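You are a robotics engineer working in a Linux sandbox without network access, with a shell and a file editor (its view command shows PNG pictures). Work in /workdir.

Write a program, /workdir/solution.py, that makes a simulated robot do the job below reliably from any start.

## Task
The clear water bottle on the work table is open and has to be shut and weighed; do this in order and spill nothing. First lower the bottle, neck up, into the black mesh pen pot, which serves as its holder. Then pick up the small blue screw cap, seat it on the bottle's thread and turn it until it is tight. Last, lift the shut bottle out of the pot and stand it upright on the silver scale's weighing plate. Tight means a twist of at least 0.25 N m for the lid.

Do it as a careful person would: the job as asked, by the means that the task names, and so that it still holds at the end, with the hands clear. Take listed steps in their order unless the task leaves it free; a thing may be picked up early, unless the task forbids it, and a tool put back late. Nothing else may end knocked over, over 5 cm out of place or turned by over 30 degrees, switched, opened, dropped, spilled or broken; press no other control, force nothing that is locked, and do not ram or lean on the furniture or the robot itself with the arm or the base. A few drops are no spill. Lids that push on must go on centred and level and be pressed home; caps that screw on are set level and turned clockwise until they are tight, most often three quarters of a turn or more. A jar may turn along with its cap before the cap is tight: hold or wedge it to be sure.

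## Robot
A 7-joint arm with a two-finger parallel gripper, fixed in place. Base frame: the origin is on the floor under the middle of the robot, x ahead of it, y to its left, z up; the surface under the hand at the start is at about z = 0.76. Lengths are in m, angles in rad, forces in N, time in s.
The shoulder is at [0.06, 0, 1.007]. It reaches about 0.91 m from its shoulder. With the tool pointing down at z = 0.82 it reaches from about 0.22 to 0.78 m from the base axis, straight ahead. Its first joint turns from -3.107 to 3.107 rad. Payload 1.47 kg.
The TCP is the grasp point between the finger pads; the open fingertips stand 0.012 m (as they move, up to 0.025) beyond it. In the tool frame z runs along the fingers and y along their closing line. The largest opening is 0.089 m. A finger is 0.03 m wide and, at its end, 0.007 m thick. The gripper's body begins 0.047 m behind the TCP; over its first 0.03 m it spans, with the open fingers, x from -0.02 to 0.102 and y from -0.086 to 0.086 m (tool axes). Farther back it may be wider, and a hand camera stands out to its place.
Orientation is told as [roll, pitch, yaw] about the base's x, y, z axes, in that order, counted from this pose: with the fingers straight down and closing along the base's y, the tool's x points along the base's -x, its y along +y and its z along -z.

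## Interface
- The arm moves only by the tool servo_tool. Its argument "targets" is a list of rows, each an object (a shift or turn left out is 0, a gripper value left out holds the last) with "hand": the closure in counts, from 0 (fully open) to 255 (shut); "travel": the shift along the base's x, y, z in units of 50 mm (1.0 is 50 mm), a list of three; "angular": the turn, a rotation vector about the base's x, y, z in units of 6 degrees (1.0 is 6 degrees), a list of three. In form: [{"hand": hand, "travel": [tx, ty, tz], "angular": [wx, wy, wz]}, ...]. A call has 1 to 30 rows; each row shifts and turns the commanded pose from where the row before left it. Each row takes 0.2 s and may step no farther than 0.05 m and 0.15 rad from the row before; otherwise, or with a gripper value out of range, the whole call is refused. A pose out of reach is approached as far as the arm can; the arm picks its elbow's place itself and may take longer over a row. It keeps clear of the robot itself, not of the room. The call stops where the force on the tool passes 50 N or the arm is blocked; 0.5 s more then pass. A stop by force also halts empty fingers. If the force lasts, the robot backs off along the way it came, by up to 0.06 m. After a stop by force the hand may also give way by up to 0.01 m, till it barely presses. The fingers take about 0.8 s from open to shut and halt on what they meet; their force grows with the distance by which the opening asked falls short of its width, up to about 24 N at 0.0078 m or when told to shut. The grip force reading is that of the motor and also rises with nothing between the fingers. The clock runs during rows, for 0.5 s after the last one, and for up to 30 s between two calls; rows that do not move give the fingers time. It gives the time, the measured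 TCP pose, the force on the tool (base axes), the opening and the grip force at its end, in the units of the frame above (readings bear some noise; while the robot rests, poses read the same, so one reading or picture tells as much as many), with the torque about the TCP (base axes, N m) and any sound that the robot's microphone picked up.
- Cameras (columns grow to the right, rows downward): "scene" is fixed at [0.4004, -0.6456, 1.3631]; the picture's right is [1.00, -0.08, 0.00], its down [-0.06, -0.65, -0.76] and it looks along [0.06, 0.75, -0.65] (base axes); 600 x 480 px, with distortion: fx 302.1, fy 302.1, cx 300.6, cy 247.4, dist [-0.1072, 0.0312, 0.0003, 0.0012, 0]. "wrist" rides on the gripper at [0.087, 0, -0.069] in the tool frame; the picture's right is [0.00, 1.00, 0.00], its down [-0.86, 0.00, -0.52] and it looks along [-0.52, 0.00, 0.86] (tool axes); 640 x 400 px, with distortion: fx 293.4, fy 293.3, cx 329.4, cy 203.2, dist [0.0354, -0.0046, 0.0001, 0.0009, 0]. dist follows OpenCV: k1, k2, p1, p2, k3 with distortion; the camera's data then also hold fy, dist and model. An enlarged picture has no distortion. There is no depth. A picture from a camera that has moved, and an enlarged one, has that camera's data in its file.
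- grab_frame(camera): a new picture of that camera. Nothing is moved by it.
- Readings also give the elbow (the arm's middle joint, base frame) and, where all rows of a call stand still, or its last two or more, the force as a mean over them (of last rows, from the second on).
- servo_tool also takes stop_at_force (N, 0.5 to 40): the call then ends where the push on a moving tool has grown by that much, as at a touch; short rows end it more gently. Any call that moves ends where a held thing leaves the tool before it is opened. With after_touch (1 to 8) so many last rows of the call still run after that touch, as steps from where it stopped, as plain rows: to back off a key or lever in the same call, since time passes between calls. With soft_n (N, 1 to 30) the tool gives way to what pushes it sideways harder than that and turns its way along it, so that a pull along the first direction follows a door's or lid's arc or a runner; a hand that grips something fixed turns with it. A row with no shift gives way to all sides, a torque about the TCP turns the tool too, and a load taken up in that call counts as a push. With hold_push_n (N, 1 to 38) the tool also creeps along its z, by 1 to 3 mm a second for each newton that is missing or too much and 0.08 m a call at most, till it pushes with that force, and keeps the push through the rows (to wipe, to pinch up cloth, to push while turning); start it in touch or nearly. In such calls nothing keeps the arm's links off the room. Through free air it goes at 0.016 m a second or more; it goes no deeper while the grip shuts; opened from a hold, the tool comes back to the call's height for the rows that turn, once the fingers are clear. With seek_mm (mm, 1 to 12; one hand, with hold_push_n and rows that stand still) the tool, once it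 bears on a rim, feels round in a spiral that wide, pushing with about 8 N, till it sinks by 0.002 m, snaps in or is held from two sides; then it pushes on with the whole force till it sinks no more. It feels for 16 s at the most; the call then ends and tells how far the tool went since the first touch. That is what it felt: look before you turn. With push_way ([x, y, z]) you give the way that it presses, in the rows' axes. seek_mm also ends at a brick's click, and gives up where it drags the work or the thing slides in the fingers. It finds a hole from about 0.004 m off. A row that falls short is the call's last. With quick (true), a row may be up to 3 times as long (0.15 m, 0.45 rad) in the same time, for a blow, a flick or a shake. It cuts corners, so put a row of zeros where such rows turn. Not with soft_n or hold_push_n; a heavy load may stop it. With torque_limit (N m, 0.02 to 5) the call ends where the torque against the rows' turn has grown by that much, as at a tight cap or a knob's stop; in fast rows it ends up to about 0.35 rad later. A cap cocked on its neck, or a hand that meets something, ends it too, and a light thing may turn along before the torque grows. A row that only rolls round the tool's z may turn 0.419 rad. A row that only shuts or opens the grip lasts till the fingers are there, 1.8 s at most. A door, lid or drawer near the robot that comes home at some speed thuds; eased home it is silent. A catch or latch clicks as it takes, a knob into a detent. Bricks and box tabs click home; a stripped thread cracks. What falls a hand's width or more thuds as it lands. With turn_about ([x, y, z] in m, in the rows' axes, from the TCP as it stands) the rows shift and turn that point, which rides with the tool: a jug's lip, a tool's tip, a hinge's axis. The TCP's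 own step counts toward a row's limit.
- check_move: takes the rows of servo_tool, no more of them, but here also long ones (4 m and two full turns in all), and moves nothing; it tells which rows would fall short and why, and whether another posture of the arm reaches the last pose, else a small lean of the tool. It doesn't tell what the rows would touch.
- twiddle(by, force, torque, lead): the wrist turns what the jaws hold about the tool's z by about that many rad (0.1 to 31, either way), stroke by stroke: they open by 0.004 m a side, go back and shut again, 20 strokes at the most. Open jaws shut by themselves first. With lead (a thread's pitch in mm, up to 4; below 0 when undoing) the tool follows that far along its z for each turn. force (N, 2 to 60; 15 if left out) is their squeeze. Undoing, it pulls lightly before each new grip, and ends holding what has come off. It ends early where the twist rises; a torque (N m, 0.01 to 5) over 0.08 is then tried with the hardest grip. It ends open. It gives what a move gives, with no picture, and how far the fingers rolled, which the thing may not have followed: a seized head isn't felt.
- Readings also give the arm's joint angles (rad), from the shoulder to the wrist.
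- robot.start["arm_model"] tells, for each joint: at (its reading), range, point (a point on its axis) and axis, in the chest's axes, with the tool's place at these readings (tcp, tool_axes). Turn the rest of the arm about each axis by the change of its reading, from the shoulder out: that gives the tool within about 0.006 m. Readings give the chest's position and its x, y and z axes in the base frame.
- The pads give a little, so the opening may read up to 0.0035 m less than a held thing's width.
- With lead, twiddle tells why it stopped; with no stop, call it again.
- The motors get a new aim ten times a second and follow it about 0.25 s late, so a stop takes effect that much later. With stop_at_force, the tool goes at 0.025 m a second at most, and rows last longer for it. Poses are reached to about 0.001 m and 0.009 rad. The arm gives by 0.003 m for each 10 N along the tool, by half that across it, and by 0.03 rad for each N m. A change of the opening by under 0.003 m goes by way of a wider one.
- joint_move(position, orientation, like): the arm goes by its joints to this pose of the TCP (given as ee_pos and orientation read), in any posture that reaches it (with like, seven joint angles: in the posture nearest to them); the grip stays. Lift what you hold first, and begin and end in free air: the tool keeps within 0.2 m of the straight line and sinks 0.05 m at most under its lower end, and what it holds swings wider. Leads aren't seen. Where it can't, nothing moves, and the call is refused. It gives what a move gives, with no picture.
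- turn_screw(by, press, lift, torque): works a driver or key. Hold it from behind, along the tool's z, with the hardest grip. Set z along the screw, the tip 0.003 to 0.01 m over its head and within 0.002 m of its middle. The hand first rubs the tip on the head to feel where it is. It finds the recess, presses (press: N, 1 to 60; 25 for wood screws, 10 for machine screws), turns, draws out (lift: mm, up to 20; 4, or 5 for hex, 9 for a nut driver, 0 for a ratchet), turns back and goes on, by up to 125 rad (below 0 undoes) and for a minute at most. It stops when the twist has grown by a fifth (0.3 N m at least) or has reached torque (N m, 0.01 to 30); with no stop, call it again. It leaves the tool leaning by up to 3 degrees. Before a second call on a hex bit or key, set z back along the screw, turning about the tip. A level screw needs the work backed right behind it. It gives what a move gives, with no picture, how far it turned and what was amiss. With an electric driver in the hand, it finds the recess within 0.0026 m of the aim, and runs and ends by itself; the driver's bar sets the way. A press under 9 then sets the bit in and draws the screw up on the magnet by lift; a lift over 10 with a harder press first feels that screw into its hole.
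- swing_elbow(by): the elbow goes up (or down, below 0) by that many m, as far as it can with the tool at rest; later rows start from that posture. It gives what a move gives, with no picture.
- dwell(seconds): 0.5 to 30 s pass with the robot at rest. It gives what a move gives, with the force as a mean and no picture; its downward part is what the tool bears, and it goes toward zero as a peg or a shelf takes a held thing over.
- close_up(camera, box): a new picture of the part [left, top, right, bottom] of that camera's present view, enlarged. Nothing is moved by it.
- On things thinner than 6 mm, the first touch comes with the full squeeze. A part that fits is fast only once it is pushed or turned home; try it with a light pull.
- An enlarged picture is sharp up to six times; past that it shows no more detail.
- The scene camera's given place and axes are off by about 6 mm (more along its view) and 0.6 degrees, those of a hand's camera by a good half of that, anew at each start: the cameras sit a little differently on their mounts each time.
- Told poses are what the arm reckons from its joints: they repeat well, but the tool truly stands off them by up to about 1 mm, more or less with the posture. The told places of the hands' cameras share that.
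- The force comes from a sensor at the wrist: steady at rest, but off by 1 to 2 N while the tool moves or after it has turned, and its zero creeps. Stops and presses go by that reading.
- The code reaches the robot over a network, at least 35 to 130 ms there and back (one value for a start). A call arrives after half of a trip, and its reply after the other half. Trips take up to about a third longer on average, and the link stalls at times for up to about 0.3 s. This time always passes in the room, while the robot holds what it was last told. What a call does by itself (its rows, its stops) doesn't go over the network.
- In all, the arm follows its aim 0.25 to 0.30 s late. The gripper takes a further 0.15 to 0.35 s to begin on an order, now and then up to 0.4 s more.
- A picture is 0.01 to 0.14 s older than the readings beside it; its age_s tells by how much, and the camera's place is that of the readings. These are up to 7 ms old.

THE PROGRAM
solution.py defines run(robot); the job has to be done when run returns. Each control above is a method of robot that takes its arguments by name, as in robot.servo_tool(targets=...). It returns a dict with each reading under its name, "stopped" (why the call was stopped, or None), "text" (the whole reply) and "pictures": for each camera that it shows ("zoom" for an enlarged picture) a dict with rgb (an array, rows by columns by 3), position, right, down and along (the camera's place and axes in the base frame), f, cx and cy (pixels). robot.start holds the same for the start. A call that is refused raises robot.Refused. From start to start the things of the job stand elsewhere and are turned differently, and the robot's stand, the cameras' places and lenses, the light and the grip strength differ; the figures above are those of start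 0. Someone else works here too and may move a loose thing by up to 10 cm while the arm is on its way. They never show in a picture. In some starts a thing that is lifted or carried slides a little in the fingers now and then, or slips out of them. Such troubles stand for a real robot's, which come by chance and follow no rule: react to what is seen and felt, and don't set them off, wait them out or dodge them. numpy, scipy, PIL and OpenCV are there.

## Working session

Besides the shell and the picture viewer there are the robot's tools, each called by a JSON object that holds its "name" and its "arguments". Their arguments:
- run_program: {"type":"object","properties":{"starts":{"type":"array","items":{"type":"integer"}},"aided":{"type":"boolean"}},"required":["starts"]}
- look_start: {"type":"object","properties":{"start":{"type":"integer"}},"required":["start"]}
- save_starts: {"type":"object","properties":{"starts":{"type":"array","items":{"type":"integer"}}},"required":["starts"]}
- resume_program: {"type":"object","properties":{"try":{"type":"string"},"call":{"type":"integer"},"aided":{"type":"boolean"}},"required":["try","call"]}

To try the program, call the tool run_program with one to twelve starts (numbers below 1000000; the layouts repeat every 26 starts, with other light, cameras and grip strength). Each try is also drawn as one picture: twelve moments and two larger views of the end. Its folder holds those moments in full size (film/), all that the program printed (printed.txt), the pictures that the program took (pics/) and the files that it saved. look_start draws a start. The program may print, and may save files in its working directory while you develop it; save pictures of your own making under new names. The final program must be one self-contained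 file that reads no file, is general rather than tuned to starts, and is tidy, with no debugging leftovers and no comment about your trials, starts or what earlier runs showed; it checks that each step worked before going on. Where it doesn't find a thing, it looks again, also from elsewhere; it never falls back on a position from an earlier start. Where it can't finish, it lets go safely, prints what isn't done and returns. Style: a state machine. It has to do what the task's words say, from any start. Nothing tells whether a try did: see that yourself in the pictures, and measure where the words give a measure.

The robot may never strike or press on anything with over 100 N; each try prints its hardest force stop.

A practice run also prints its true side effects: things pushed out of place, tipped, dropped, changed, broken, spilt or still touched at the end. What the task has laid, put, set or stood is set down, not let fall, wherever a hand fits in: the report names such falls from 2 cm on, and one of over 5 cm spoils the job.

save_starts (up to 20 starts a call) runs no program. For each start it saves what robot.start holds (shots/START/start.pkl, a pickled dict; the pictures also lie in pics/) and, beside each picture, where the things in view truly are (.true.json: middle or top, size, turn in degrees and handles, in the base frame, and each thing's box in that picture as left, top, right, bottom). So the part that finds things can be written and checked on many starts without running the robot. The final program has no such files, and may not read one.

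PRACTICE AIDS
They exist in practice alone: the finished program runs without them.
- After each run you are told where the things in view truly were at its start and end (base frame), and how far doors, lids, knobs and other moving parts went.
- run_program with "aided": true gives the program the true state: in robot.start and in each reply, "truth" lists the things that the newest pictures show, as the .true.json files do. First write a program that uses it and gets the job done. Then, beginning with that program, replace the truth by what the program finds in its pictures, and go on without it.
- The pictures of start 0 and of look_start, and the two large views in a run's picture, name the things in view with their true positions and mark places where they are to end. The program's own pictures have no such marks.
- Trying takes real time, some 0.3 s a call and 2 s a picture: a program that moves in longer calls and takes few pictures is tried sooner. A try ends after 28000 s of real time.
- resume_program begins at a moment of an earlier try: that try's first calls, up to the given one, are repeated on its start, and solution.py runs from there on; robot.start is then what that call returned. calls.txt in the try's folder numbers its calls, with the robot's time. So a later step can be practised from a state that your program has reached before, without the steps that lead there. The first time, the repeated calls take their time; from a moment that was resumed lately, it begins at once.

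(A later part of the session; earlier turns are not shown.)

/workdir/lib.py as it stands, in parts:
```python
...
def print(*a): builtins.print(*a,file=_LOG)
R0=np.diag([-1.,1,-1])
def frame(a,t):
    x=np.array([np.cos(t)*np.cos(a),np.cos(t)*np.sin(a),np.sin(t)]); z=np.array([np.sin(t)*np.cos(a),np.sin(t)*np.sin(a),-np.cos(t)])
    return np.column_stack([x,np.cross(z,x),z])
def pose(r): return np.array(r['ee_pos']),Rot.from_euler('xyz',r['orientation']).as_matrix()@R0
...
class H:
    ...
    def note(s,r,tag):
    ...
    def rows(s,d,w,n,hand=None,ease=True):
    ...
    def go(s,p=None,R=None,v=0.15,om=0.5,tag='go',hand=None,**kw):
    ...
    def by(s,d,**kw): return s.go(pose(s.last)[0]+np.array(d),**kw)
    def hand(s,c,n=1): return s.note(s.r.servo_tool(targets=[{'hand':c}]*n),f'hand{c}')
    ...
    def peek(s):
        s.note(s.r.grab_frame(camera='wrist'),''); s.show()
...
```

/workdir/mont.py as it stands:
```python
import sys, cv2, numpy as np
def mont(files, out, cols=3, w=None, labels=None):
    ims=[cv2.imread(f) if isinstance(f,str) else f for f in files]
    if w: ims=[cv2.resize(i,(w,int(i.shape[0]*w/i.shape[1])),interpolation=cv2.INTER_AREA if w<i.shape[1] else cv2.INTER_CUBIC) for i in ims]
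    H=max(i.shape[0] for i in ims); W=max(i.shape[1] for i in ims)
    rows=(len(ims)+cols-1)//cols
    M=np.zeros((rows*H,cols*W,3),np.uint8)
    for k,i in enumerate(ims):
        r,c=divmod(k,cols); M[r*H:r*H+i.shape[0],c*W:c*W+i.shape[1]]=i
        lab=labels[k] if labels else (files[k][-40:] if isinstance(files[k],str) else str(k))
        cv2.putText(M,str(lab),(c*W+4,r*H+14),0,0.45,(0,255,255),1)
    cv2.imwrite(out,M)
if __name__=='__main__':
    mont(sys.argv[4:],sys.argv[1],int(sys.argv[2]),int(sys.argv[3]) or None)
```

```bash
cd /workdir; d=$(ls -d runs/* | tail -1); echo $d; cut -c1-260 $d/log.txt; python3 mont.py v/m1.png 3 500 $d/pics/*zoom.png
```

```text
runs/009_start0
[start] t=64.3 p=[ 0.6297 -0.1108  0.994 ] o=[-0.009 -0.002  0.974] F=[-1.6  0.  10.1] T=[0.07 0.26 0.09] w=0.0316 g=23.8 
[go] t=65.1 p=[ 0.6292 -0.1107  0.994 ] o=[-0.01  -0.002  0.972] F=[-0.6 -0.1  7.7] T=[0.03 0.2  0.05] w=0.0316 g=23.6 
[hand100] t=66.7 p=[ 0.6292 -0.1108  0.994 ] o=[-0.009  0.     0.972] F=[0.1 0.1 0. ] T=[-0.03  0.    0.  ] w=0.0536 g=0.1 
[go] t=67.7 p=[ 0.6289 -0.1105  1.0195] o=[-0.009 -0.002  0.972] F=[ 0.1 -0.1  0. ] T=[0.01 0.02 0.01] w=0.0536 g=0.0 
   TRUE bottle [0.63, -0.11, 0.87] y-141.0 t0 ; en pot [0.628, -0.111, 0.809] y-57.0 t0 ; lid [0.63, -0.11, 0.974] y173.0 t0
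[go] t=70.4 p=[ 0.63   -0.1095  1.0152] o=[0.002 0.002 2.943] F=[ 0.4 -0.3 -0.2] T=[0.04 0.03 0.  ] w=0.0536 g=0.0 
[hand195] t=71.8 p=[ 0.6295 -0.1091  1.0153] o=[0.002 0.002 2.946] F=[0. 0. 0.] T=[-0.01 -0.02  0.01] w=0.0207 g=0.0 
[go] t=72.6 p=[ 0.6307 -0.1104  1.0118] o=[0.002 0.002 2.936] F=[ 0.2 -0.1  0.1] T=[0.02 0.01 0.01] w=0.0207 g=0.1 
[go] t=73.4 p=[ 0.6295 -0.11    1.012 ] o=[0.    0.002 2.946] F=[ 0.3 -0.1  0.2] T=[0.02 0.03 0.  ] w=0.0207 g=0.1 
[go] t=75.3 p=[ 0.6299 -0.1102  1.0058] o=[0.002 0.002 2.946] F=[-0.2  0.   0.6] T=[-0.01  0.01  0.  ] w=0.0207 g=0.0 STOP
      stopped in row 6: the force on the tool changed by as much as was asked; the commanded pose now lies on the ro
[push10] t=77.2 p=[ 0.631  -0.1108  1.0058] o=[0.002 0.01  2.944] F=[-1.1 -0.6 10.5] T=[0.02 0.07 0.01] w=0.0207 g=0.2 
[turn] t=78.6 p=[ 0.6316 -0.1105  1.0056] o=[-0.002  0.009  2.798] F=[-0.4  0.7 10.4] T=[0.03 0.01 0.03] w=0.0207 g=0.3 
   TRUE bottle [0.632, -0.11, 0.87] y-149.0 t0 ; en pot [0.628, -0.111, 0.809] y-57.0 t0 ; lid [0.632, -0.11, 0.974] y165.0 t0
[push20] t=80.2 p=[ 0.632  -0.1106  1.0053] o=[-0.005  0.017  2.796] F=[-1.1  0.5 20.3] T=[0.07 0.07 0.  ] w=0.0213 g=1.4 
[turn] t=81.6 p=[ 0.632  -0.1109  1.0053] o=[-0.007  0.018  2.655] F=[-0.9  1.1 20.1] T=[0.06 0.08 0.15] w=0.0216 g=1.8 
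   TRUE bottle [0.633, -0.11, 0.87] y-152.0 t0 ; en pot [0.629, -0.111, 0.809] y-58.0 t0 ; lid [0.633, -0.11, 0.974] y158.0 t0
[push30] t=83.3 p=[ 0.6327 -0.1111  1.0049] o=[-0.009  0.02   2.651] F=[-3.9  1.  30.5] T=[0.08 0.16 0.03] w=0.0224 g=3.2 
[turn] t=84.7 p=[ 0.6333 -0.111   1.0048] o=[-0.012  0.016  2.51 ] F=[-3.9  0.5 32.2] T=[0.14 0.26 0.16] w=0.0219 g=3.2 
   TRUE bottle [0.634, -0.11, 0.87] y-154.0 t0 ; en pot [0.629, -0.111, 0.809] y-59.0 t0 ; lid [0.634, -0.11, 0.974] y151.0 t0
[push38] t=86.4 p=[ 0.6333 -0.1115  1.0046] o=[-0.017  0.019  2.504] F=[-3.2  0.8 35.9] T=[0.15 0.14 0.08] w=0.0228 g=4.9 
[turn] t=87.8 p=[ 0.6335 -0.1115  1.0045] o=[-0.028  0.018  2.368] F=[-4.3  1.4 37.1] T=[0.23 0.18 0.22] w=0.0231 g=5.2 
   TRUE bottle [0.635, -0.109, 0.87] y-157.0 t0 ; en pot [0.63, -0.11, 0.809] y-61.0 t0 ; lid [0.635, -0.11, 0.974] y145.0 t0
[turn0.15] t=88.9 p=[ 0.6349 -0.1114  1.0062] o=[-0.024  0.018  2.335] F=[-1.2  0.5  4.1] T=[ 0.    0.02 -0.01] w=0.0207 g=0.2 STOP
      stopped in row 3: the torque grew by the amount asked; the commanded pose is now the measured one
   TRUE bottle [0.635, -0.11, 0.871] y-158.0 t1 ; en pot [0.631, -0.11, 0.809] y-62.0 t0 ; lid [0.636, -0.111, 0.974] y143.0 t1
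[dwell] t=90.5 p=[ 0.6346 -0.1111  1.0062] o=[-0.024  0.019  2.334] F=[-0.8  0.6  3.4] T=[-0.01  0.04 -0.01] w=0.0207 g=0.1 
      mean force: [-0.98, 0.68, 3.38]
[turn0.2] t=94.0 p=[ 0.6397 -0.1116  1.007 ] o=[-0.05   0.019  2.079] F=[-1.7  0.9  4.3] T=[0.05 0.03 0.  ] w=0.0201 g=0.7 STOP
      stopped in row 8: the torque grew by the amount asked; the commanded pose is now the measured one
   TRUE bottle [0.64, -0.108, 0.871] y-166.0 t1 ; en pot [0.635, -0.106, 0.809] y-70.0 t1 ; lid [0.641, -0.109, 0.975] y135.0 t1
[dwell] t=95.6 p=[ 0.6397 -0.1118  1.007 ] o=[-0.05   0.021  2.079] F=[-1.6  0.8  4.2] T=[0.04 0.06 0.  ] w=0.0204 g=0.2 
      mean force: [-1.7, 0.95, 4.3]
[turn0.25] t=99.0 p=[ 0.6451 -0.1127  1.0049] o=[-0.094  0.016  1.795] F=[-5.   3.  37.4] T=[ 0.54 -0.04  0.13] w=0.0248 g=9.2 
   TRUE bottle [0.647, -0.104, 0.872] y-174.0 t4 ; en pot [0.64, -0.102, 0.811] y-79.0 t3 ; lid [0.653, -0.107, 0.975] y127.0 t3
[dwell] t=100.6 p=[ 0.6451 -0.1127  1.0049] o=[-0.094  0.016  1.793] F=[-5.2  3.3 37.1] T=[ 0.53 -0.06  0.06] w=0.0245 g=9.0 
      mean force: [-5.2, 2.97, 37.16]
[turn0.3] t=103.6 p=[ 0.6467 -0.1088  1.0046] o=[-0.099 -0.002  1.504] F=[-3.2  5.6 36.9] T=[ 0.56 -0.3   0.16] w=0.024 g=7.2 
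   TRUE bottle [0.653, -0.101, 0.871] y170.0 t3 ; en pot [0.648, -0.097, 0.81] y-94.0 t2 ; lid [0.656, -0.106, 0.975] y111.0 t3
[dwell] t=105.2 p=[ 0.6465 -0.1089  1.0046] o=[-0.098 -0.002  1.501] F=[-3.3  5.4 36.9] T=[ 0.58 -0.3   0.1 ] w=0.0236 g=6.4 
      mean force: [-3.27, 5.5, 36.95]
[go] t=107.6 p=[ 0.6417 -0.1112  1.0068] o=[-0.052  0.016  1.498] F=[-0.5  1.6  3.5] T=[ 0.04 -0.07  0.  ] w=0.0201 g=0.2 
   TRUE bottle [0.65, -0.103, 0.872] y170.0 t3 ; en pot [0.648, -0.097, 0.81] y-95.0 t1 ; lid [0.649, -0.108, 0.975] y111.0 t3
```

```bash
cd /workdir; head -14 runs/009_start0/calls.txt | tr '\n' ';'; sed -n 60,76p runs/009_start0/calls.txt | tr '\n' ';'
cat >> lib.py <<'E'
def press(h,pref,Rref,Ft,n=8):
    for k in range(n):
        p,R=pose(h.last); F=np.array(h.last['contact_force'])
        dF=np.clip(Ft-F[2],-15,10)
        d=(pref-p)*[1,1,0]+np.array([0,0,-dF*0.00030])
        w=Rot.from_matrix(Rref@R.T).as_rotvec()*[1,1,0]
        if abs(dF)<1.5 and np.linalg.norm(d[:2])<0.0006 and np.linalg.norm(w)<0.006: break
        h.note(h.r.servo_tool(targets=h.rows(d,w,1)+[{}]),'press')
E
cat > e6.py <<'E'
def run(robot):
    h=H(robot); Z=np.array([0,0,1.])
    h.by([0,0,0.002]); 
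    h.hand(100); h.by([0,0,0.03]); h.peek()
    N=np.array(h.truth['lid']['centre'])*[1,1,0]
    F=frame(-0.2,0)
    h.go(N+Z*1.015,F,om=1); h.hand(200); h.go(N+Z*1.012,F); h.go(N+Z*1.012,F)
    h.go(N+Z*0.99,v=0.01,stop_at_force=3)
    for lim in (0.15,0.2,0.25,0.28,0.31):
        press(h,N,frame(0,0)*0+Rot.from_rotvec([0,0,h.last['orientation'][2]]).as_matrix()@R0,44)
        h.note(robot.servo_tool(targets=[{'angular':[0,0,-0.2]}]*10,torque_limit=lim),f'turn{lim}'); h.peek()
    h.by([0,0,0.03],v=0.02); h.peek()
E
cat lib.py e6.py > solution.py
```

```text
1 3.2 s joint_move;2 5.1 s servo_tool;3 5.9 s servo_tool;4 8.2 s servo_tool;5 8.3 s grab_frame;6 9.3 s servo_tool;7 9.4 s grab_frame;8 11.4 s servo_tool;9 12.4 s dwell;10 12.5 s grab_frame;11 12.6 s close_up;12 15.4 s servo_tool;13 16.2 s servo_tool;14 16.3 s grab_frame;60 63.2 s servo_tool;61 63.3 s grab_frame;62 64.3 s servo_tool;63 65.1 s servo_tool;64 66.7 s servo_tool;65 67.7 s servo_tool;66 67.8 s grab_frame;67 70.4 s servo_tool;68 71.8 s servo_tool;69 72.6 s servo_tool;70 73.4 s servo_tool;71 75.3 s servo_tool;72 75.3 s grab_frame;73 75.4 s close_up;74 75.5 s grab_frame;75 75.5 s close_up;76 77.2 s servo_tool;
```

{"name": "resume_program", "arguments": {"try": "006_start0", "call": 62, "aided": true}}

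```text
start 0: the program ran to its end; ended at 131 s after 61 calls; force stops 0; side effects: none; picture: runs/010_start0/film.png
truly, at the start (base frame, m): water bottle middle [0.528, 0.033, 0.866], turned -120.0 degrees; pen pot middle [0.628, -0.111, 0.809], turned -57.0 degrees; kitchen scale pan top [0.343, -0.38, 0.778], turned -90.0 degrees; kitchen scale middle [0.325, -0.38, 0.769], turned -90.0 degrees; kitchen scale tare button middle [0.239, -0.435, 0.779], slid to -0.0 (shut 0.0, open 0.002)
truly, at the end (base frame, m): water bottle middle [0.63, -0.109, 0.87], turned -156.0 degrees; pen pot middle [0.628, -0.111, 0.809], turned -59.0 degrees; kitchen scale pan top [0.343, -0.38, 0.778], turned -90.0 degrees; lid middle [0.63, -0.109, 0.974], turned 149.0 degrees; kraft box right lid flap middle [0.634, 0.087, 0.827], turned to 77.0 degrees (shut 90.0, open 0.0); kraft box right lip tab middle [0.588, 0.092, 0.821], turned to 90.0 degrees (shut 90.0, open 0.0); kraft box right side wall middle [0.635, 0.094, 0.801], turned to 90.0 degrees (shut 90.0, open 0.0); kraft box right back flap middle [0.675, 0.096, 0.802], turned to 94.0 degrees (shut 90.0, open 0.0); kraft box lid middle [0.634, 0.18, 0.843], turned to 90.6 degrees (shut 90.0, open 0.0); kraft box lid lip middle [0.572, 0.18, 0.824], turned to 79.0 degrees (shut 90.0, open 0.0); kraft box front wall middle [0.578, 0.18, 0.801], turned to 90.5 degrees (shut 90.0, open 0.0); kraft box back wall middle [0.692, 0.18, 0.802], turned to 90.1 degrees (shut 90.0, open 0.0); kraft box left lid flap middle [0.634, 0.272, 0.827], turned to 77.0 degrees (shut 90.0, open 0.0); kraft box left back flap middle [0.675, 0.263, 0.802], turned to 94.0 degrees (shut 90.0, open 0.0)
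truly, parts that move: kitchen scale tare button slides from 0 (shut) to 2 (open) mm: -0 at the start, -0 to -0 on the way, -0 at the end; kraft box right lid flap turns from 90 (shut) to 0 (open) degrees: 77 at the start, 77 to 77 on the way, 77 at the end; kraft box right side wall turns from 90 (shut) to 0 (open) degrees: 90 at the start, 90 to 90 on the way, 90 at the end; kraft box lid turns from 90 (shut) to 0 (open) degrees: 90.6 at the start, 90.6 to 90.6 on the way, 90.6 at the end; kraft box lid lip turns from 90 (shut) to 0 (open) degrees: 79 at the start, 79 to 79 on the way, 79 at the end; kraft box front wall turns from 90 (shut) to 0 (open) degrees: 90.5 at the start, 90.5 to 90.5 on the way, 90.5 at the end; kraft box left lid flap turns from 90 (shut) to 0 (open) degrees: 77 at the start, 77 to 77 on the way, 77 at the end; kraft box right lip tab turns from 90 (shut) to 0 (open) degrees: 90 at the start, 90 to 90 on the way, 90 at the end
```

```bash
cd /workdir; d=$(ls -d runs/* | tail -1); echo $d; cut -c1-200 $d/log.txt | tail -n +10
```

```text
runs/010_start0
[go] t=75.3 p=[ 0.6303 -0.1102  1.0059] o=[0.    0.    2.943] F=[ 0.  -0.1  0.7] T=[0.   0.04 0.  ] w=0.0189 g=0.1 STOP
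      stopped in row 7: the force on the tool changed by as much as was asked; the commanded pose now lies on the ro
[press] t=76.3 p=[ 0.6297 -0.1101  1.0058] o=[0.    0.005 2.943] F=[ 0.2 -0.1  4.3] T=[ 0.02  0.   -0.02] w=0.0189 g=0.0 
[press] t=77.4 p=[ 0.6304 -0.1103  1.0055] o=[0.    0.003 2.943] F=[-0.5  0.1  7.9] T=[ 0.02  0.03 -0.02] w=0.0189 g=0.1 
[press] t=78.4 p=[ 0.6311 -0.1099  1.0054] o=[ 0.002 -0.002  2.943] F=[-1.1 -0.2 11.8] T=[ 0.02  0.01 -0.02] w=0.0189 g=0.1 
[press] t=79.4 p=[ 0.6303 -0.11    1.0054] o=[0.002 0.005 2.942] F=[-0.4  0.2 15.2] T=[-0.03  0.   -0.01] w=0.0189 g=0.3 
[press] t=80.4 p=[ 0.6305 -0.1102  1.0053] o=[0.    0.009 2.943] F=[-0.4  0.1 19.1] T=[ 0.02  0.09 -0.01] w=0.0192 g=0.9 
[press] t=81.4 p=[ 0.6307 -0.111   1.0052] o=[-0.005  0.     2.942] F=[-0.5  0.2 21.2] T=[ 0.03  0.01 -0.01] w=0.0192 g=1.5 
[press] t=82.4 p=[ 0.6305 -0.11    1.0052] o=[0.005 0.004 2.943] F=[-0.4 -0.1 24.9] T=[-0.02  0.01  0.  ] w=0.0196 g=2.3 
[press] t=83.4 p=[ 0.63   -0.1103  1.0051] o=[-0.002  0.007  2.943] F=[-0.3 -0.3 28.7] T=[ 0.02  0.02 -0.01] w=0.0201 g=2.3 
[turn0.15] t=84.7 p=[ 0.6314 -0.1105  1.0058] o=[-0.002  0.007  2.9  ] F=[-0.4 -0.2  2.9] T=[0.03 0.07 0.  ] w=0.0184 g=0.0 STOP
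      stopped in row 3: the torque grew by the amount asked; the commanded pose is now the measured one
   TRUE bottle [0.631, -0.11, 0.871] y-141.0 t0 ; en pot [0.628, -0.111, 0.809] y-57.0 t0 ; lid [0.631, -0.11, 0.974] y171.0 t0
[press] t=85.8 p=[ 0.6299 -0.1101  1.0056] o=[-0.002  0.004  2.901] F=[0.3 0.1 6. ] T=[-0.01  0.01  0.01] w=0.0189 g=0.2 
[press] t=86.8 p=[ 0.63   -0.1102  1.0055] o=[-0.002  0.007  2.901] F=[0.1 0.1 9.7] T=[0.02 0.05 0.01] w=0.0189 g=0.2 
[press] t=87.8 p=[ 0.631  -0.1098  1.0054] o=[0.007 0.003 2.901] F=[-0.3  0.  13.4] T=[0.03 0.06 0.  ] w=0.0189 g=0.4 
[press] t=88.8 p=[ 0.6305 -0.1103  1.0053] o=[0.    0.003 2.901] F=[ 0.5  0.1 17. ] T=[-0.01  0.06  0.  ] w=0.0189 g=0.5 
[press] t=89.8 p=[ 0.6305 -0.1102  1.0052] o=[0.    0.007 2.899] F=[-0.1 -0.2 20.9] T=[-0.01  0.05  0.  ] w=0.0192 g=1.1 
[press] t=90.8 p=[ 0.6305 -0.1105  1.005 ] o=[-0.005  0.004  2.899] F=[ 0.1 -0.2 24.5] T=[0.02 0.05 0.01] w=0.0196 g=2.1 
[press] t=91.8 p=[ 0.6307 -0.1105  1.0049] o=[-0.003 -0.002  2.899] F=[ 0.2  0.1 27. ] T=[0.   0.01 0.  ] w=0.0196 g=2.2 
[press] t=92.9 p=[ 0.6303 -0.1095  1.0049] o=[0.007 0.005 2.899] F=[ 0.2  0.1 30.5] T=[-0.06  0.08  0.01] w=0.0201 g=2.9 
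[turn0.2] t=95.5 p=[ 0.6316 -0.1106  1.0057] o=[0.002 0.004 2.808] F=[-0.3  0.2  2.9] T=[0.01 0.08 0.  ] w=0.0184 g=0.1 STOP
      stopped in row 6: the torque grew by the amount asked; the commanded pose is now the measured one
   TRUE bottle [0.631, -0.11, 0.871] y-142.0 t0 ; en pot [0.628, -0.111, 0.809] y-58.0 t0 ; lid [0.631, -0.111, 0.974] y165.0 t0
[press] t=96.5 p=[ 0.63   -0.1102  1.0056] o=[0.    0.009 2.807] F=[ 0.2 -0.1  6.3] T=[ 0.01  0.05 -0.01] w=0.0184 g=0.0 
[press] t=97.7 p=[ 0.6305 -0.1108  1.0056] o=[-0.004  0.     2.814] F=[0.  0.1 9.7] T=[ 0.02  0.03 -0.07] w=0.0189 g=0.1 
[press] t=98.7 p=[ 0.6304 -0.11    1.0054] o=[0.003 0.007 2.812] F=[-0.2 -0.2 13.8] T=[0.   0.05 0.  ] w=0.0189 g=0.6 
[press] t=99.8 p=[ 0.6306 -0.1102  1.0052] o=[-0.002  0.005  2.812] F=[-0.4 -0.5 17.3] T=[-0.01  0.04  0.  ] w=0.0189 g=0.8 
[press] t=100.8 p=[ 0.6306 -0.1103  1.0051] o=[0.    0.002 2.812] F=[ 0.2 -0.1 21. ] T=[-0.01  0.05 -0.01] w=0.0192 g=1.2 
[press] t=101.8 p=[ 0.6305 -0.11    1.005 ] o=[0.    0.005 2.812] F=[ 0.  -0.7 24.7] T=[-0.02  0.06 -0.01] w=0.0196 g=1.9 
[press] t=102.8 p=[ 0.6307 -0.1102  1.0049] o=[-0.002  0.     2.812] F=[ 0.  -0.5 27.6] T=[-0.04  0.04 -0.01] w=0.0196 g=2.0 
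[press] t=103.8 p=[ 0.6304 -0.1099  1.0047] o=[-0.002  0.006  2.812] F=[-0.1 -0.7 31. ] T=[0.02 0.03 0.  ] w=0.0201 g=3.3 
[turn0.25] t=105.4 p=[ 0.6311 -0.1106  1.0058] o=[-0.003  0.005  2.766] F=[-0.3 -0.1  4.2] T=[0.   0.13 0.01] w=0.0184 g=0.1 STOP
      stopped in row 4: the torque grew by the amount asked; the commanded pose is now the measured one
   TRUE bottle [0.63, -0.11, 0.87] y-143.0 t0 ; en pot [0.628, -0.111, 0.809] y-58.0 t0 ; lid [0.631, -0.11, 0.974] y163.0 t0
[press] t=106.5 p=[ 0.6304 -0.1099  1.0055] o=[-0.002  0.002  2.765] F=[-0.2 -0.2  6.3] T=[-0.04  0.01  0.01] w=0.0184 g=0.0 
[press] t=107.5 p=[ 0.6305 -0.1103  1.0053] o=[-0.004  0.005  2.765] F=[-0.5  0.3 10.4] T=[-0.02  0.01  0.  ] w=0.0189 g=0.1 
[press] t=108.5 p=[ 0.6304 -0.11    1.0052] o=[-0.002  0.002  2.764] F=[ 0.2 -0.2 13.4] T=[0.   0.04 0.01] w=0.0189 g=0.4 
[press] t=109.5 p=[ 0.6307 -0.1105  1.0051] o=[-0.004  0.005  2.765] F=[-0.1  0.4 17.4] T=[0.03 0.08 0.  ] w=0.0192 g=0.7 
[press] t=110.5 p=[ 0.6308 -0.1096  1.0053] o=[0.005 0.005 2.765] F=[-0.1  0.  21. ] T=[0.01 0.03 0.  ] w=0.0192 g=1.1 
[press] t=111.6 p=[ 0.6303 -0.1109  1.005 ] o=[-0.003  0.003  2.764] F=[-0.1  0.5 24.5] T=[ 0.02  0.   -0.01] w=0.0196 g=1.7 
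[press] t=112.6 p=[ 0.6305 -0.1101  1.0048] o=[-0.002  0.005  2.764] F=[-0.3 -0.3 26.9] T=[0.02 0.03 0.  ] w=0.0196 g=2.2 
[press] t=113.6 p=[ 0.6304 -0.1103  1.0047] o=[-0.002  0.003  2.764] F=[ 0.1  0.1 30.8] T=[0.03 0.01 0.  ] w=0.0201 g=2.7 
[turn0.28] t=116.1 p=[ 0.6315 -0.1102  1.006 ] o=[0.002 0.005 2.689] F=[-0.7  0.4  3.2] T=[-0.02  0.05  0.01] w=0.0184 g=0.1 STOP
      stopped in row 6: the torque grew by the amount asked; the commanded pose is now the measured one
   TRUE bottle [0.631, -0.11, 0.871] y-146.0 t0 ; en pot [0.628, -0.111, 0.809] y-58.0 t0 ; lid [0.631, -0.11, 0.974] y159.0 t0
[press] t=117.2 p=[ 0.6305 -0.1099  1.0054] o=[0.002 0.005 2.688] F=[0.1 0.1 6.3] T=[-0.02  0.04  0.01] w=0.0184 g=0.1 
[press] t=118.2 p=[ 0.6305 -0.1106  1.0055] o=[-0.005  0.003  2.689] F=[ 0.1  0.3 10. ] T=[-0.03  0.06  0.01] w=0.0189 g=0.0 
[press] t=119.2 p=[ 0.6301 -0.1103  1.0054] o=[-0.005  0.003  2.688] F=[ 0.5 -0.2 13.7] T=[0.01 0.06 0.01] w=0.0189 g=0.9 
[press] t=120.2 p=[ 0.6306 -0.1101  1.0052] o=[0.003 0.005 2.687] F=[ 0.   0.1 17.7] T=[0.02 0.05 0.01] w=0.0192 g=0.3 
[press] t=121.2 p=[ 0.6305 -0.1105  1.0051] o=[-0.005  0.007  2.688] F=[ 0.   0.  21.3] T=[0.   0.1  0.01] w=0.0192 g=1.4 
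[press] t=122.2 p=[ 0.6304 -0.11    1.005 ] o=[0.    0.004 2.688] F=[ 0.4 -0.3 24.9] T=[-0.03  0.1   0.01] w=0.0196 g=1.7 
[press] t=123.2 p=[ 0.6309 -0.1103  1.0048] o=[0.002 0.    2.688] F=[ 0.4  0.2 28.7] T=[-0.01  0.1   0.  ] w=0.0201 g=2.2 
[press] t=124.2 p=[ 0.6307 -0.11    1.0048] o=[0.002 0.003 2.687] F=[ 0.2 -0.3 31.3] T=[-0.01  0.08  0.01] w=0.0201 g=2.6 
[turn0.31] t=128.2 p=[ 0.6303 -0.1099  1.0048] o=[-0.011  0.002  2.489] F=[-1.3 -0.8 31.8] T=[0.04 0.02 0.15] w=0.0201 g=2.7 
   TRUE bottle [0.63, -0.109, 0.87] y-155.0 t0 ; en pot [0.629, -0.111, 0.809] y-59.0 t0 ; lid [0.631, -0.109, 0.974] y149.0 t0
[go] t=130.6 p=[ 0.6262 -0.1083  1.0067] o=[ 0.007 -0.028  2.484] F=[-0.3  0.   0.1] T=[-0.02 -0.04  0.  ] w=0.0189 g=0.1 STOP
      stopped in row 8: the held thing left the tool; the commanded pose is now the measured one
   TRUE bottle [0.63, -0.109, 0.87] y-156.0 t0 ; en pot [0.628, -0.111, 0.809] y-59.0 t0 ; lid [0.63, -0.109, 0.974] y149.0 t0
```

```bash
cd /workdir; python3 - <<'E'
s=open('lib.py').read()
s=s.replace("dF=np.clip(Ft-F[2],-15,10)","dF=np.clip(Ft-F[2],-15,12)").replace("-dF*0.00030","-dF*0.00075").replace("h.rows(d,w,1)+[{}]","h.rows(d,w,3)")
open('lib.py','w').write(s)
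E
cat > e6.py <<'E'
def run(robot):
    h=H(robot); Z=np.array([0,0,1.]); N=np.array([0.63,-0.11,0])
    for lim in (0.33,0.36,0.39):
        press(h,N,Rot.from_rotvec([0,0,h.last['orientation'][2]]).as_matrix()@R0,44,n=6)
        h.note(robot.servo_tool(targets=[{'angular':[0,0,-0.3]}]*12,torque_limit=lim),f'turn{lim}'); h.peek()
        if not h.last['stopped']: break
E
cat lib.py e6.py > solution.py; grep -n "75.3 s" runs/010_start0/calls.txt; sed -n 28,38p runs/006_start0/calls.txt | tr '\n' ';'
```

```text
71:71 75.3 s servo_tool
28 36.5 s servo_tool;29 36.6 s grab_frame;30 38.8 s servo_tool;31 44.8 s servo_tool;32 46.4 s servo_tool;33 48.0 s servo_tool;34 48.1 s grab_frame;35 48.2 s close_up;36 48.2 s grab_frame;37 48.3 s close_up;38 50.9 s servo_tool;
```

{"name": "resume_program", "arguments": {"try": "010_start0", "call": 71, "aided": true}}

```text
start 0: the program ran to its end; ended at 104 s after 23 calls; force stops 0; side effects: water/cap is still touched; picture: runs/011_start0/film.png
truly, at the start (base frame, m): water bottle middle [0.528, 0.033, 0.866], turned -120.0 degrees; pen pot middle [0.628, -0.111, 0.809], turned -57.0 degrees; kitchen scale pan top [0.343, -0.38, 0.778], turned -90.0 degrees; kitchen scale middle [0.325, -0.38, 0.769], turned -90.0 degrees; kitchen scale tare button middle [0.239, -0.435, 0.779], slid to -0.0 (shut 0.0, open 0.002)
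truly, at the end (base frame, m): water bottle middle [0.631, -0.111, 0.871], turned -151.0 degrees; pen pot middle [0.629, -0.111, 0.809], turned -59.0 degrees; kitchen scale pan top [0.343, -0.38, 0.778], turned -90.0 degrees; lid middle [0.632, -0.111, 0.974], turned 149.0 degrees; kraft box right lid flap middle [0.634, 0.087, 0.827], turned to 77.0 degrees (shut 90.0, open 0.0); kraft box right lip tab middle [0.588, 0.092, 0.821], turned to 90.0 degrees (shut 90.0, open 0.0); kraft box right side wall middle [0.635, 0.094, 0.801], turned to 90.0 degrees (shut 90.0, open 0.0); kraft box right back flap middle [0.675, 0.096, 0.802], turned to 94.0 degrees (shut 90.0, open 0.0); kraft box lid middle [0.634, 0.18, 0.843], turned to 90.6 degrees (shut 90.0, open 0.0); kraft box lid lip middle [0.572, 0.18, 0.824], turned to 79.0 degrees (shut 90.0, open 0.0); kraft box front wall middle [0.578, 0.18, 0.801], turned to 90.5 degrees (shut 90.0, open 0.0); kraft box back wall middle [0.692, 0.18, 0.802], turned to 90.1 degrees (shut 90.0, open 0.0); kraft box left lid flap middle [0.634, 0.272, 0.827], turned to 77.0 degrees (shut 90.0, open 0.0); kraft box left back flap middle [0.675, 0.263, 0.802], turned to 94.0 degrees (shut 90.0, open 0.0)
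truly, parts that move: kitchen scale tare button slides from 0 (shut) to 2 (open) mm: -0 at the start, -0 to -0 on the way, -0 at the end; kraft box right lid flap turns from 90 (shut) to 0 (open) degrees: 77 at the start, 77 to 77 on the way, 77 at the end; kraft box right side wall turns from 90 (shut) to 0 (open) degrees: 90 at the start, 90 to 90 on the way, 90 at the end; kraft box lid turns from 90 (shut) to 0 (open) degrees: 90.6 at the start, 90.6 to 90.6 on the way, 90.6 at the end; kraft box lid lip turns from 90 (shut) to 0 (open) degrees: 79 at the start, 79 to 79 on the way, 79 at the end; kraft box front wall turns from 90 (shut) to 0 (open) degrees: 90.5 at the start, 90.5 to 90.5 on the way, 90.5 at the end; kraft box left lid flap turns from 90 (shut) to 0 (open) degrees: 77 at the start, 77 to 77 on the way, 77 at the end; kraft box right lip tab turns from 90 (shut) to 0 (open) degrees: 90 at the start, 90 to 90 on the way, 90 at the end
```

```bash
cd /workdir; d=$(ls -d runs/* | tail -1); echo $d; cut -c1-200 $d/log.txt
cat > e7.py <<'E'
def run(robot):
    h=H(robot); Z=np.array([0,0,1.]); h.peek(); p,R=pose(h.last)
    for off in ([0.001,0],[0,0.002],[-0.003,0],[0,-0.004],[0.005,0]):
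        N=np.array(h.truth['water bottle']['centre'])*[1,1,0]+[*off,0]
        print('OFF',off)
        h.go(N+Z*1.01,R); h.go(N+Z*1.01,R)
        h.go(N+Z*0.985,v=0.01,stop_at_force=4); h.peek()
        h.note(robot.servo_tool(targets=[{}]*5,hold_push_n=5),'push'); h.peek()
        h.by([0,0,0.02],v=0.03); h.peek()
E
cat lib.py e7.py > solution.py
```

```text
runs/011_start0
[start] t=75.3 p=[ 0.6304 -0.1101  1.0058] o=[0.    0.    2.943] F=[ 0.  -0.1  0.7] T=[0.   0.04 0.  ] w=0.0189 g=0.0 STOP
      stopped in row 7: the force on the tool changed by as much as was asked; the commanded pose now lies on the ro
[press] t=76.5 p=[ 0.6306 -0.1106  1.0054] o=[0.    0.01  2.943] F=[-0.7  0.2 11.6] T=[ 0.07  0.07 -0.01] w=0.0189 g=0.0 
[press] t=77.8 p=[ 0.6313 -0.1105  1.0051] o=[0.002 0.005 2.943] F=[-1.1  0.1 22.7] T=[ 0.02  0.12 -0.01] w=0.0192 g=1.6 
[press] t=79.0 p=[ 0.6312 -0.1108  1.0048] o=[0.    0.014 2.943] F=[-1.7  0.4 33. ] T=[ 0.06  0.19 -0.01] w=0.0204 g=2.8 
[press] t=80.2 p=[ 0.6318 -0.1106  1.0046] o=[0.002 0.009 2.943] F=[-1.9  0.2 42.7] T=[ 0.04  0.23 -0.01] w=0.0213 g=5.2 
[press] t=81.4 p=[ 0.6312 -0.1104  1.0048] o=[-0.004  0.009  2.942] F=[-1.  -0.4 43.7] T=[ 0.05  0.18 -0.01] w=0.0213 g=5.7 
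[press] t=82.6 p=[ 0.6303 -0.1101  1.0044] o=[0.002 0.002 2.942] F=[ 0.4 -0.2 44.4] T=[-0.02 -0.03 -0.01] w=0.0213 g=5.9 
[turn0.33] t=87.4 p=[ 0.6307 -0.1111  1.0057] o=[-0.016 -0.001  2.648] F=[-0.5  0.4  3.2] T=[-0.04  0.06  0.01] w=0.0189 g=0.1 STOP
      stopped in row 12: the torque grew by the amount asked; the commanded pose is now the measured one
   TRUE bottle [0.63, -0.111, 0.871] y-145.0 t0 ; en pot [0.628, -0.111, 0.809] y-58.0 t0 ; lid [0.631, -0.111, 0.974] y156.0 t0
[press] t=88.7 p=[ 0.631  -0.1106  1.0052] o=[-0.005  0.009  2.646] F=[-0.8  0.4 14.8] T=[-0.01  0.15 -0.01] w=0.0189 g=0.9 
[press] t=89.9 p=[ 0.6318 -0.1107  1.0052] o=[-0.002  0.007  2.646] F=[-1.4  0.4 24.6] T=[ 0.08  0.13 -0.02] w=0.0196 g=1.6 
[press] t=91.1 p=[ 0.6318 -0.1104  1.0049] o=[-0.003  0.01   2.646] F=[-1.6 -0.2 35.9] T=[0.12 0.23 0.  ] w=0.0204 g=4.1 
[press] t=92.3 p=[ 0.6314 -0.1104  1.0047] o=[-0.005  0.01   2.646] F=[-1.   0.2 43.4] T=[ 0.09  0.2  -0.02] w=0.0213 g=5.4 
[press] t=93.5 p=[ 0.6304 -0.1103  1.0045] o=[0.    0.005 2.646] F=[ 0.4  0.1 43.1] T=[0.03 0.06 0.  ] w=0.0213 g=5.1 
[turn0.36] t=94.7 p=[ 0.6311 -0.1105  1.0056] o=[-0.007  0.004  2.613] F=[-0.7  0.1  2.9] T=[0.04 0.01 0.01] w=0.0184 g=0.0 STOP
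      stopped in row 3: the torque grew by the amount asked; the commanded pose is now the measured one
   TRUE bottle [0.631, -0.11, 0.87] y-146.0 t0 ; en pot [0.629, -0.111, 0.809] y-58.0 t0 ; lid [0.631, -0.111, 0.974] y154.0 t0
[press] t=96.0 p=[ 0.6315 -0.1106  1.0052] o=[-0.009  0.011  2.611] F=[-1.6  0.3 14.6] T=[0.01 0.11 0.01] w=0.0189 g=0.2 
[press] t=97.2 p=[ 0.632  -0.1105  1.005 ] o=[0.002 0.01  2.609] F=[-1.4  0.6 24.5] T=[0.   0.15 0.  ] w=0.0196 g=1.4 
[press] t=98.4 p=[ 0.6316 -0.1109  1.0046] o=[-0.008  0.01   2.609] F=[-1.4  0.7 35.8] T=[0.13 0.14 0.  ] w=0.0204 g=4.2 
[press] t=99.6 p=[ 0.6312 -0.1107  1.0044] o=[-0.012  0.01   2.609] F=[-0.9  0.1 43.1] T=[0.16 0.11 0.  ] w=0.0213 g=5.8 
[press] t=100.8 p=[ 0.6301 -0.1095  1.0044] o=[0.009 0.005 2.609] F=[ 1.2  0.  43.5] T=[ 0.02  0.02 -0.01] w=0.0213 g=5.1 
[press] t=102.0 p=[ 0.6304 -0.11    1.0043] o=[ 0.002 -0.002  2.611] F=[ 1.  -0.1 44. ] T=[-0.03 -0.01  0.01] w=0.0213 g=5.5 
[turn0.39] t=104.2 p=[ 0.6319 -0.1108  1.0054] o=[-0.005 -0.002  2.513] F=[-0.5  0.2  4. ] T=[0.   0.09 0.01] w=0.0184 g=0.0 STOP
      stopped in row 5: the torque grew by the amount asked; the commanded pose is now the measured one
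   TRUE bottle [0.631, -0.111, 0.871] y-151.0 t0 ; en pot [0.629, -0.111, 0.809] y-59.0 t0 ; lid [0.632, -0.111, 0.974] y149.0 t0
```

{"name": "resume_program", "arguments": {"try": "006_start0", "call": 33, "aided": true}}

```text
start 0: the program ran to its end; ended at 82 s after 41 calls; force stops 0; side effects: water/cap is still touched; picture: runs/012_start0/film.png
truly, at the start (base frame, m): water bottle middle [0.528, 0.033, 0.866], turned -120.0 degrees; pen pot middle [0.628, -0.111, 0.809], turned -57.0 degrees; kitchen scale pan top [0.343, -0.38, 0.778], turned -90.0 degrees; kitchen scale middle [0.325, -0.38, 0.769], turned -90.0 degrees; kitchen scale tare button middle [0.239, -0.435, 0.779], slid to -0.0 (shut 0.0, open 0.002)
truly, at the end (base frame, m): water bottle middle [0.63, -0.11, 0.87], turned -136.0 degrees; pen pot middle [0.628, -0.111, 0.809], turned -57.0 degrees; kitchen scale pan top [0.343, -0.38, 0.778], turned -90.0 degrees; lid middle [0.635, -0.111, 1.0], turned 64.0 degrees; kraft box right lid flap middle [0.634, 0.087, 0.827], turned to 77.0 degrees (shut 90.0, open 0.0); kraft box right side wall middle [0.635, 0.094, 0.801], turned to 90.0 degrees (shut 90.0, open 0.0); kraft box lid middle [0.634, 0.18, 0.843], turned to 90.6 degrees (shut 90.0, open 0.0); kraft box lid lip middle [0.572, 0.18, 0.824], turned to 79.0 degrees (shut 90.0, open 0.0); kraft box front wall middle [0.578, 0.18, 0.801], turned to 90.5 degrees (shut 90.0, open 0.0)
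truly, parts that move: kitchen scale tare button slides from 0 (shut) to 2 (open) mm: -0 at the start, -0 to -0 on the way, -0 at the end; kraft box right lid flap turns from 90 (shut) to 0 (open) degrees: 77 at the start, 77 to 77 on the way, 77 at the end; kraft box lid lip turns from 90 (shut) to 0 (open) degrees: 79 at the start, 79 to 79 on the way, 79 at the end; kraft box lid turns from 90 (shut) to 0 (open) degrees: 90.6 at the start, 90.6 to 90.6 on the way, 90.6 at the end; kraft box right side wall turns from 90 (shut) to 0 (open) degrees: 90 at the start, 90 to 90 on the way, 90 at the end; kraft box front wall turns from 90 (shut) to 0 (open) degrees: 90.5 at the start, 90.5 to 90.5 on the way, 90.5 at the end; kraft box left lid flap turns from 90 (shut) to 0 (open) degrees: 77 at the start, 77 to 77 on the way, 77 at the end
```

```bash
cd /workdir; d=$(ls -d runs/* | tail -1); echo $d; grep -v "stopped in" $d/log.txt | sed 's/; en pot[^;]*;/;/' | cut -c1-200
```

```text
runs/012_start0
[start] t=48.0 p=[ 0.6289 -0.1101  1.0138] o=[-0.003 -0.002 -0.93 ] F=[ 0.  -0.2 -0.2] T=[0.03 0.   0.01] w=0.0316 g=23.8 
   TRUE bottle [0.629, -0.11, 0.87] y-136.0 t0 ; lid [0.629, -0.111, 0.994] y64.0 t0
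OFF [0.001, 0]
[go] t=48.9 p=[ 0.6298 -0.1102  1.01  ] o=[-0.003 -0.002 -0.93 ] F=[-0.1  0.  -0.5] T=[ 0.   -0.03  0.02] w=0.0316 g=23.6 
[go] t=49.7 p=[ 0.6298 -0.1102  1.01  ] o=[-0.003 -0.002 -0.93 ] F=[ 0.   0.1 -0.5] T=[-0.03 -0.01  0.01] w=0.0316 g=24.0 
[go] t=51.8 p=[ 0.6307 -0.1102  1.0038] o=[-0.003  0.    -0.93 ] F=[0.2 0.1 0.2] T=[-0.02  0.03  0.  ] w=0.0316 g=23.4 STOP
   TRUE bottle [0.63, -0.11, 0.87] y-136.0 t0 ; lid [0.631, -0.111, 0.984] y64.0 t0
[push] t=53.4 p=[ 0.6309 -0.11    1.0037] o=[-0.002 -0.002 -0.93 ] F=[-0.4 -0.1  4.1] T=[0.02 0.04 0.  ] w=0.0316 g=23.8 
   TRUE bottle [0.63, -0.11, 0.87] y-136.0 t0 ; lid [0.631, -0.111, 0.983] y64.0 t0
[go] t=54.9 p=[ 0.6302 -0.1101  1.02  ] o=[-0.003 -0.002 -0.93 ] F=[ 0.   0.  -0.1] T=[ 0.    0.   -0.01] w=0.0316 g=23.7 
   TRUE bottle [0.63, -0.11, 0.87] y-136.0 t0 ; lid [0.631, -0.11, 1.0] y64.0 t0
OFF [0, 0.002]
[go] t=55.8 p=[ 0.6297 -0.1072  1.011 ] o=[-0.003 -0.002 -0.928] F=[0.1 0.  0.1] T=[0.   0.01 0.  ] w=0.0316 g=23.8 
[go] t=56.6 p=[ 0.6305 -0.1086  1.0091] o=[-0.004  0.    -0.939] F=[0.2 0.  0. ] T=[ 0.    0.03 -0.02] w=0.0316 g=23.8 
[go] t=58.5 p=[ 0.6311 -0.1088  1.0035] o=[-0.005  0.    -0.939] F=[-0.4  0.1  0.7] T=[-0.01 -0.01  0.  ] w=0.0316 g=24.3 STOP
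   TRUE bottle [0.63, -0.11, 0.87] y-136.0 t0 ; lid [0.632, -0.109, 0.983] y63.0 t0
[push] t=60.2 p=[ 0.6311 -0.1089  1.0034] o=[-0.003 -0.003 -0.939] F=[-0.3  0.2  5.6] T=[-0.06  0.08  0.  ] w=0.0316 g=23.7 
   TRUE bottle [0.63, -0.111, 0.87] y-136.0 t0 ; lid [0.632, -0.109, 0.983] y63.0 t0
[go] t=61.7 p=[ 0.6302 -0.1087  1.0204] o=[-0.003 -0.003 -0.939] F=[ 0.  -0.1 -0.5] T=[0.02 0.01 0.  ] w=0.0316 g=24.0 
   TRUE bottle [0.63, -0.11, 0.87] y-136.0 t0 ; lid [0.631, -0.109, 1.0] y63.0 t0
OFF [-0.003, 0]
[go] t=62.6 p=[ 0.6266 -0.1096  1.0104] o=[-0.003 -0.003 -0.927] F=[ 0.   0.  -0.1] T=[-0.02  0.    0.02] w=0.0316 g=24.0 
[go] t=63.4 p=[ 0.6274 -0.1095  1.0098] o=[-0.005 -0.002 -0.927] F=[-0.4  0.   0. ] T=[ 0.   -0.06  0.01] w=0.0316 g=24.3 
[go] t=65.3 p=[ 0.6277 -0.1103  1.0037] o=[-0.005 -0.002 -0.927] F=[0.3 0.1 0.9] T=[-0.01  0.03 -0.01] w=0.0316 g=23.7 STOP
   TRUE bottle [0.63, -0.11, 0.87] y-136.0 t0 ; lid [0.628, -0.111, 0.984] y64.0 t0
[push] t=67.0 p=[ 0.628  -0.1104  1.0036] o=[ 0.    -0.005 -0.927] F=[0.1 0.2 5.4] T=[ 0.05  0.01 -0.01] w=0.0316 g=23.8 
   TRUE bottle [0.63, -0.11, 0.87] y-136.0 t0 ; lid [0.629, -0.111, 0.983] y64.0 t0
[go] t=68.5 p=[ 0.6276 -0.1102  1.0201] o=[-0.006  0.002 -0.927] F=[ 0.3  0.1 -0.1] T=[-0.02  0.05 -0.02] w=0.0316 g=23.9 
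   TRUE bottle [0.63, -0.11, 0.87] y-136.0 t0 ; lid [0.628, -0.111, 1.0] y64.0 t0
OFF [0, -0.004]
[go] t=69.5 p=[ 0.6295 -0.1137  1.009 ] o=[-0.002 -0.002 -0.936] F=[ 0.2  0.1 -0.6] T=[-0.03  0.03  0.  ] w=0.0316 g=23.8 
[go] t=70.3 p=[ 0.6305 -0.1145  1.0107] o=[ 0.    -0.002 -0.925] F=[ 0.4  0.3 -0.2] T=[-0.05  0.05  0.  ] w=0.0316 g=23.6 
[go] t=72.2 p=[ 0.631  -0.1149  1.0038] o=[ 0.    -0.002 -0.925] F=[-0.2 -0.3  0.7] T=[ 0.06 -0.01  0.01] w=0.0316 g=24.1 STOP
   TRUE bottle [0.63, -0.11, 0.87] y-136.0 t0 ; lid [0.632, -0.115, 0.984] y64.0 t0
[push] t=73.9 p=[ 0.631  -0.1149  1.0038] o=[ 0.003 -0.003 -0.925] F=[-0.5  0.   5.6] T=[0.06 0.04 0.  ] w=0.0316 g=23.6 
   TRUE bottle [0.63, -0.11, 0.87] y-136.0 t0 ; lid [0.632, -0.115, 0.983] y64.0 t0
[go] t=75.4 p=[ 0.6301 -0.1144  1.0201] o=[ 0.    -0.002 -0.925] F=[ 0.1 -0.2 -0.4] T=[ 0.04  0.01 -0.02] w=0.0316 g=23.8 
   TRUE bottle [0.63, -0.11, 0.87] y-136.0 t0 ; lid [0.631, -0.115, 1.0] y64.0 t0
OFF [0.005, 0]
[go] t=76.4 p=[ 0.635  -0.1097  1.0102] o=[-0.002 -0.002 -0.934] F=[-0.2 -0.3 -0.2] T=[ 0.05 -0.02 -0.01] w=0.0316 g=24.1 
[go] t=77.2 p=[ 0.6352 -0.1097  1.0101] o=[-0.002 -0.002 -0.927] F=[-0.1 -0.1 -0.1] T=[ 0.02 -0.01 -0.01] w=0.0316 g=24.1 
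[go] t=79.1 p=[ 0.6354 -0.1103  1.0037] o=[-0.002 -0.002 -0.927] F=[-0.3  0.1  0.6] T=[0. 0. 0.] w=0.0316 g=23.9 STOP
   TRUE bottle [0.63, -0.11, 0.87] y-136.0 t0 ; lid [0.636, -0.111, 0.983] y64.0 t0
[push] t=80.8 p=[ 0.636  -0.1105  1.0036] o=[ 0.    -0.003 -0.927] F=[-0.8  0.2  5.8] T=[0.06 0.09 0.  ] w=0.0316 g=24.2 
   TRUE bottle [0.631, -0.111, 0.87] y-136.0 t0 ; lid [0.637, -0.111, 0.983] y64.0 t0
[go] t=82.2 p=[ 0.6351 -0.1099  1.0195] o=[-0.005  0.    -0.927] F=[-0.2  0.1 -0.5] T=[ 0.   -0.01 -0.01] w=0.0316 g=24.1 
   TRUE bottle [0.63, -0.11, 0.87] y-136.0 t0 ; lid [0.635, -0.111, 0.999] y64.0 t0
```

```bash
cd /workdir; cat > e7.py <<'E'
def run(robot):
    h=H(robot); Z=np.array([0,0,1.]); h.peek(); p,R=pose(h.last)
    N0=np.array([0.6291,-0.1103,0])
    for off in [[x,0] for x in (1.5,1.0,0.5,-2,-1.5,-1.0,-0.5)]+[[0,y] for y in (2,1.5,1,-2,-1.5,-1)]:
        N=N0+np.array([*off,0])*1e-3
        h.go(N+Z*1.007,R,v=0.03); h.go(N+Z*1.0065,R)
        h.by([0,0,-0.015],v=0.02,stop_at_force=3); r=h.last
        h.note(robot.grab_frame(camera='wrist'),'')
        print('RES',off,np.round((np.array(r['ee_pos'])-N0)*1000,1),r['contact_force'],h.truth['water bottle']['centre'],h.truth['lid']['centre'])
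        h.by([0,0,0.012],v=0.03)
    for off in ([3,0],[-1.5,2]):
        N=N0+np.array([*off,0])*1e-3
        h.go(N+Z*1.007,R,v=0.03); h.go(N+Z*1.0065,R)
        h.by([0,0,-0.015],v=0.02,stop_at_force=3)
        r=h.note(robot.servo_tool(targets=[{}]*3,hold_push_n=6,seek_mm=5),'RES seek'); print('RES',r['text'].split('\n')[-3:]); h.peek()
        h.by([0,0,0.02],v=0.03); h.peek()
E
cat lib.py e7.py > solution.py
```

```text
(no output)
```

{"name": "resume_program", "arguments": {"try": "006_start0", "call": 33, "aided": true}}

```text
start 0: the program ran to its end; ended at 147 s after 80 calls; force stops 0; side effects: water/cap is still touched; picture: runs/013_start0/film.png
truly, at the start (base frame, m): water bottle middle [0.528, 0.033, 0.866], turned -120.0 degrees; pen pot middle [0.628, -0.111, 0.809], turned -57.0 degrees; kitchen scale pan top [0.343, -0.38, 0.778], turned -90.0 degrees; kitchen scale middle [0.325, -0.38, 0.769], turned -90.0 degrees; kitchen scale tare button middle [0.239, -0.435, 0.779], slid to -0.0 (shut 0.0, open 0.002)
truly, at the end (base frame, m): water bottle middle [0.629, -0.111, 0.87], turned -136.0 degrees; pen pot middle [0.628, -0.111, 0.809], turned -57.0 degrees; kitchen scale pan top [0.343, -0.38, 0.778], turned -90.0 degrees; lid middle [0.626, -0.114, 0.999], turned 64.0 degrees; kraft box right lid flap middle [0.634, 0.087, 0.827], turned to 77.0 degrees (shut 90.0, open 0.0); kraft box right side wall middle [0.635, 0.094, 0.801], turned to 90.0 degrees (shut 90.0, open 0.0); kraft box lid middle [0.634, 0.18, 0.843], turned to 90.6 degrees (shut 90.0, open 0.0); kraft box lid lip middle [0.572, 0.18, 0.824], turned to 79.0 degrees (shut 90.0, open 0.0); kraft box front wall middle [0.578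, 0.18, 0.801], turned to 90.5 degrees (shut 90.0, open 0.0)
truly, parts that move: kitchen scale tare button slides from 0 (shut) to 2 (open) mm: -0 at the start, -0 to -0 on the way, -0 at the end; kraft box right lid flap turns from 90 (shut) to 0 (open) degrees: 77 at the start, 77 to 77 on the way, 77 at the end; kraft box right side wall turns from 90 (shut) to 0 (open) degrees: 90 at the start, 90 to 90 on the way, 90 at the end; kraft box lid turns from 90 (shut) to 0 (open) degrees: 90.6 at the start, 90.6 to 90.6 on the way, 90.6 at the end; kraft box lid lip turns from 90 (shut) to 0 (open) degrees: 79 at the start, 79 to 79 on the way, 79 at the end; kraft box front wall turns from 90 (shut) to 0 (open) degrees: 90.5 at the start, 90.5 to 90.5 on the way, 90.5 at the end
```

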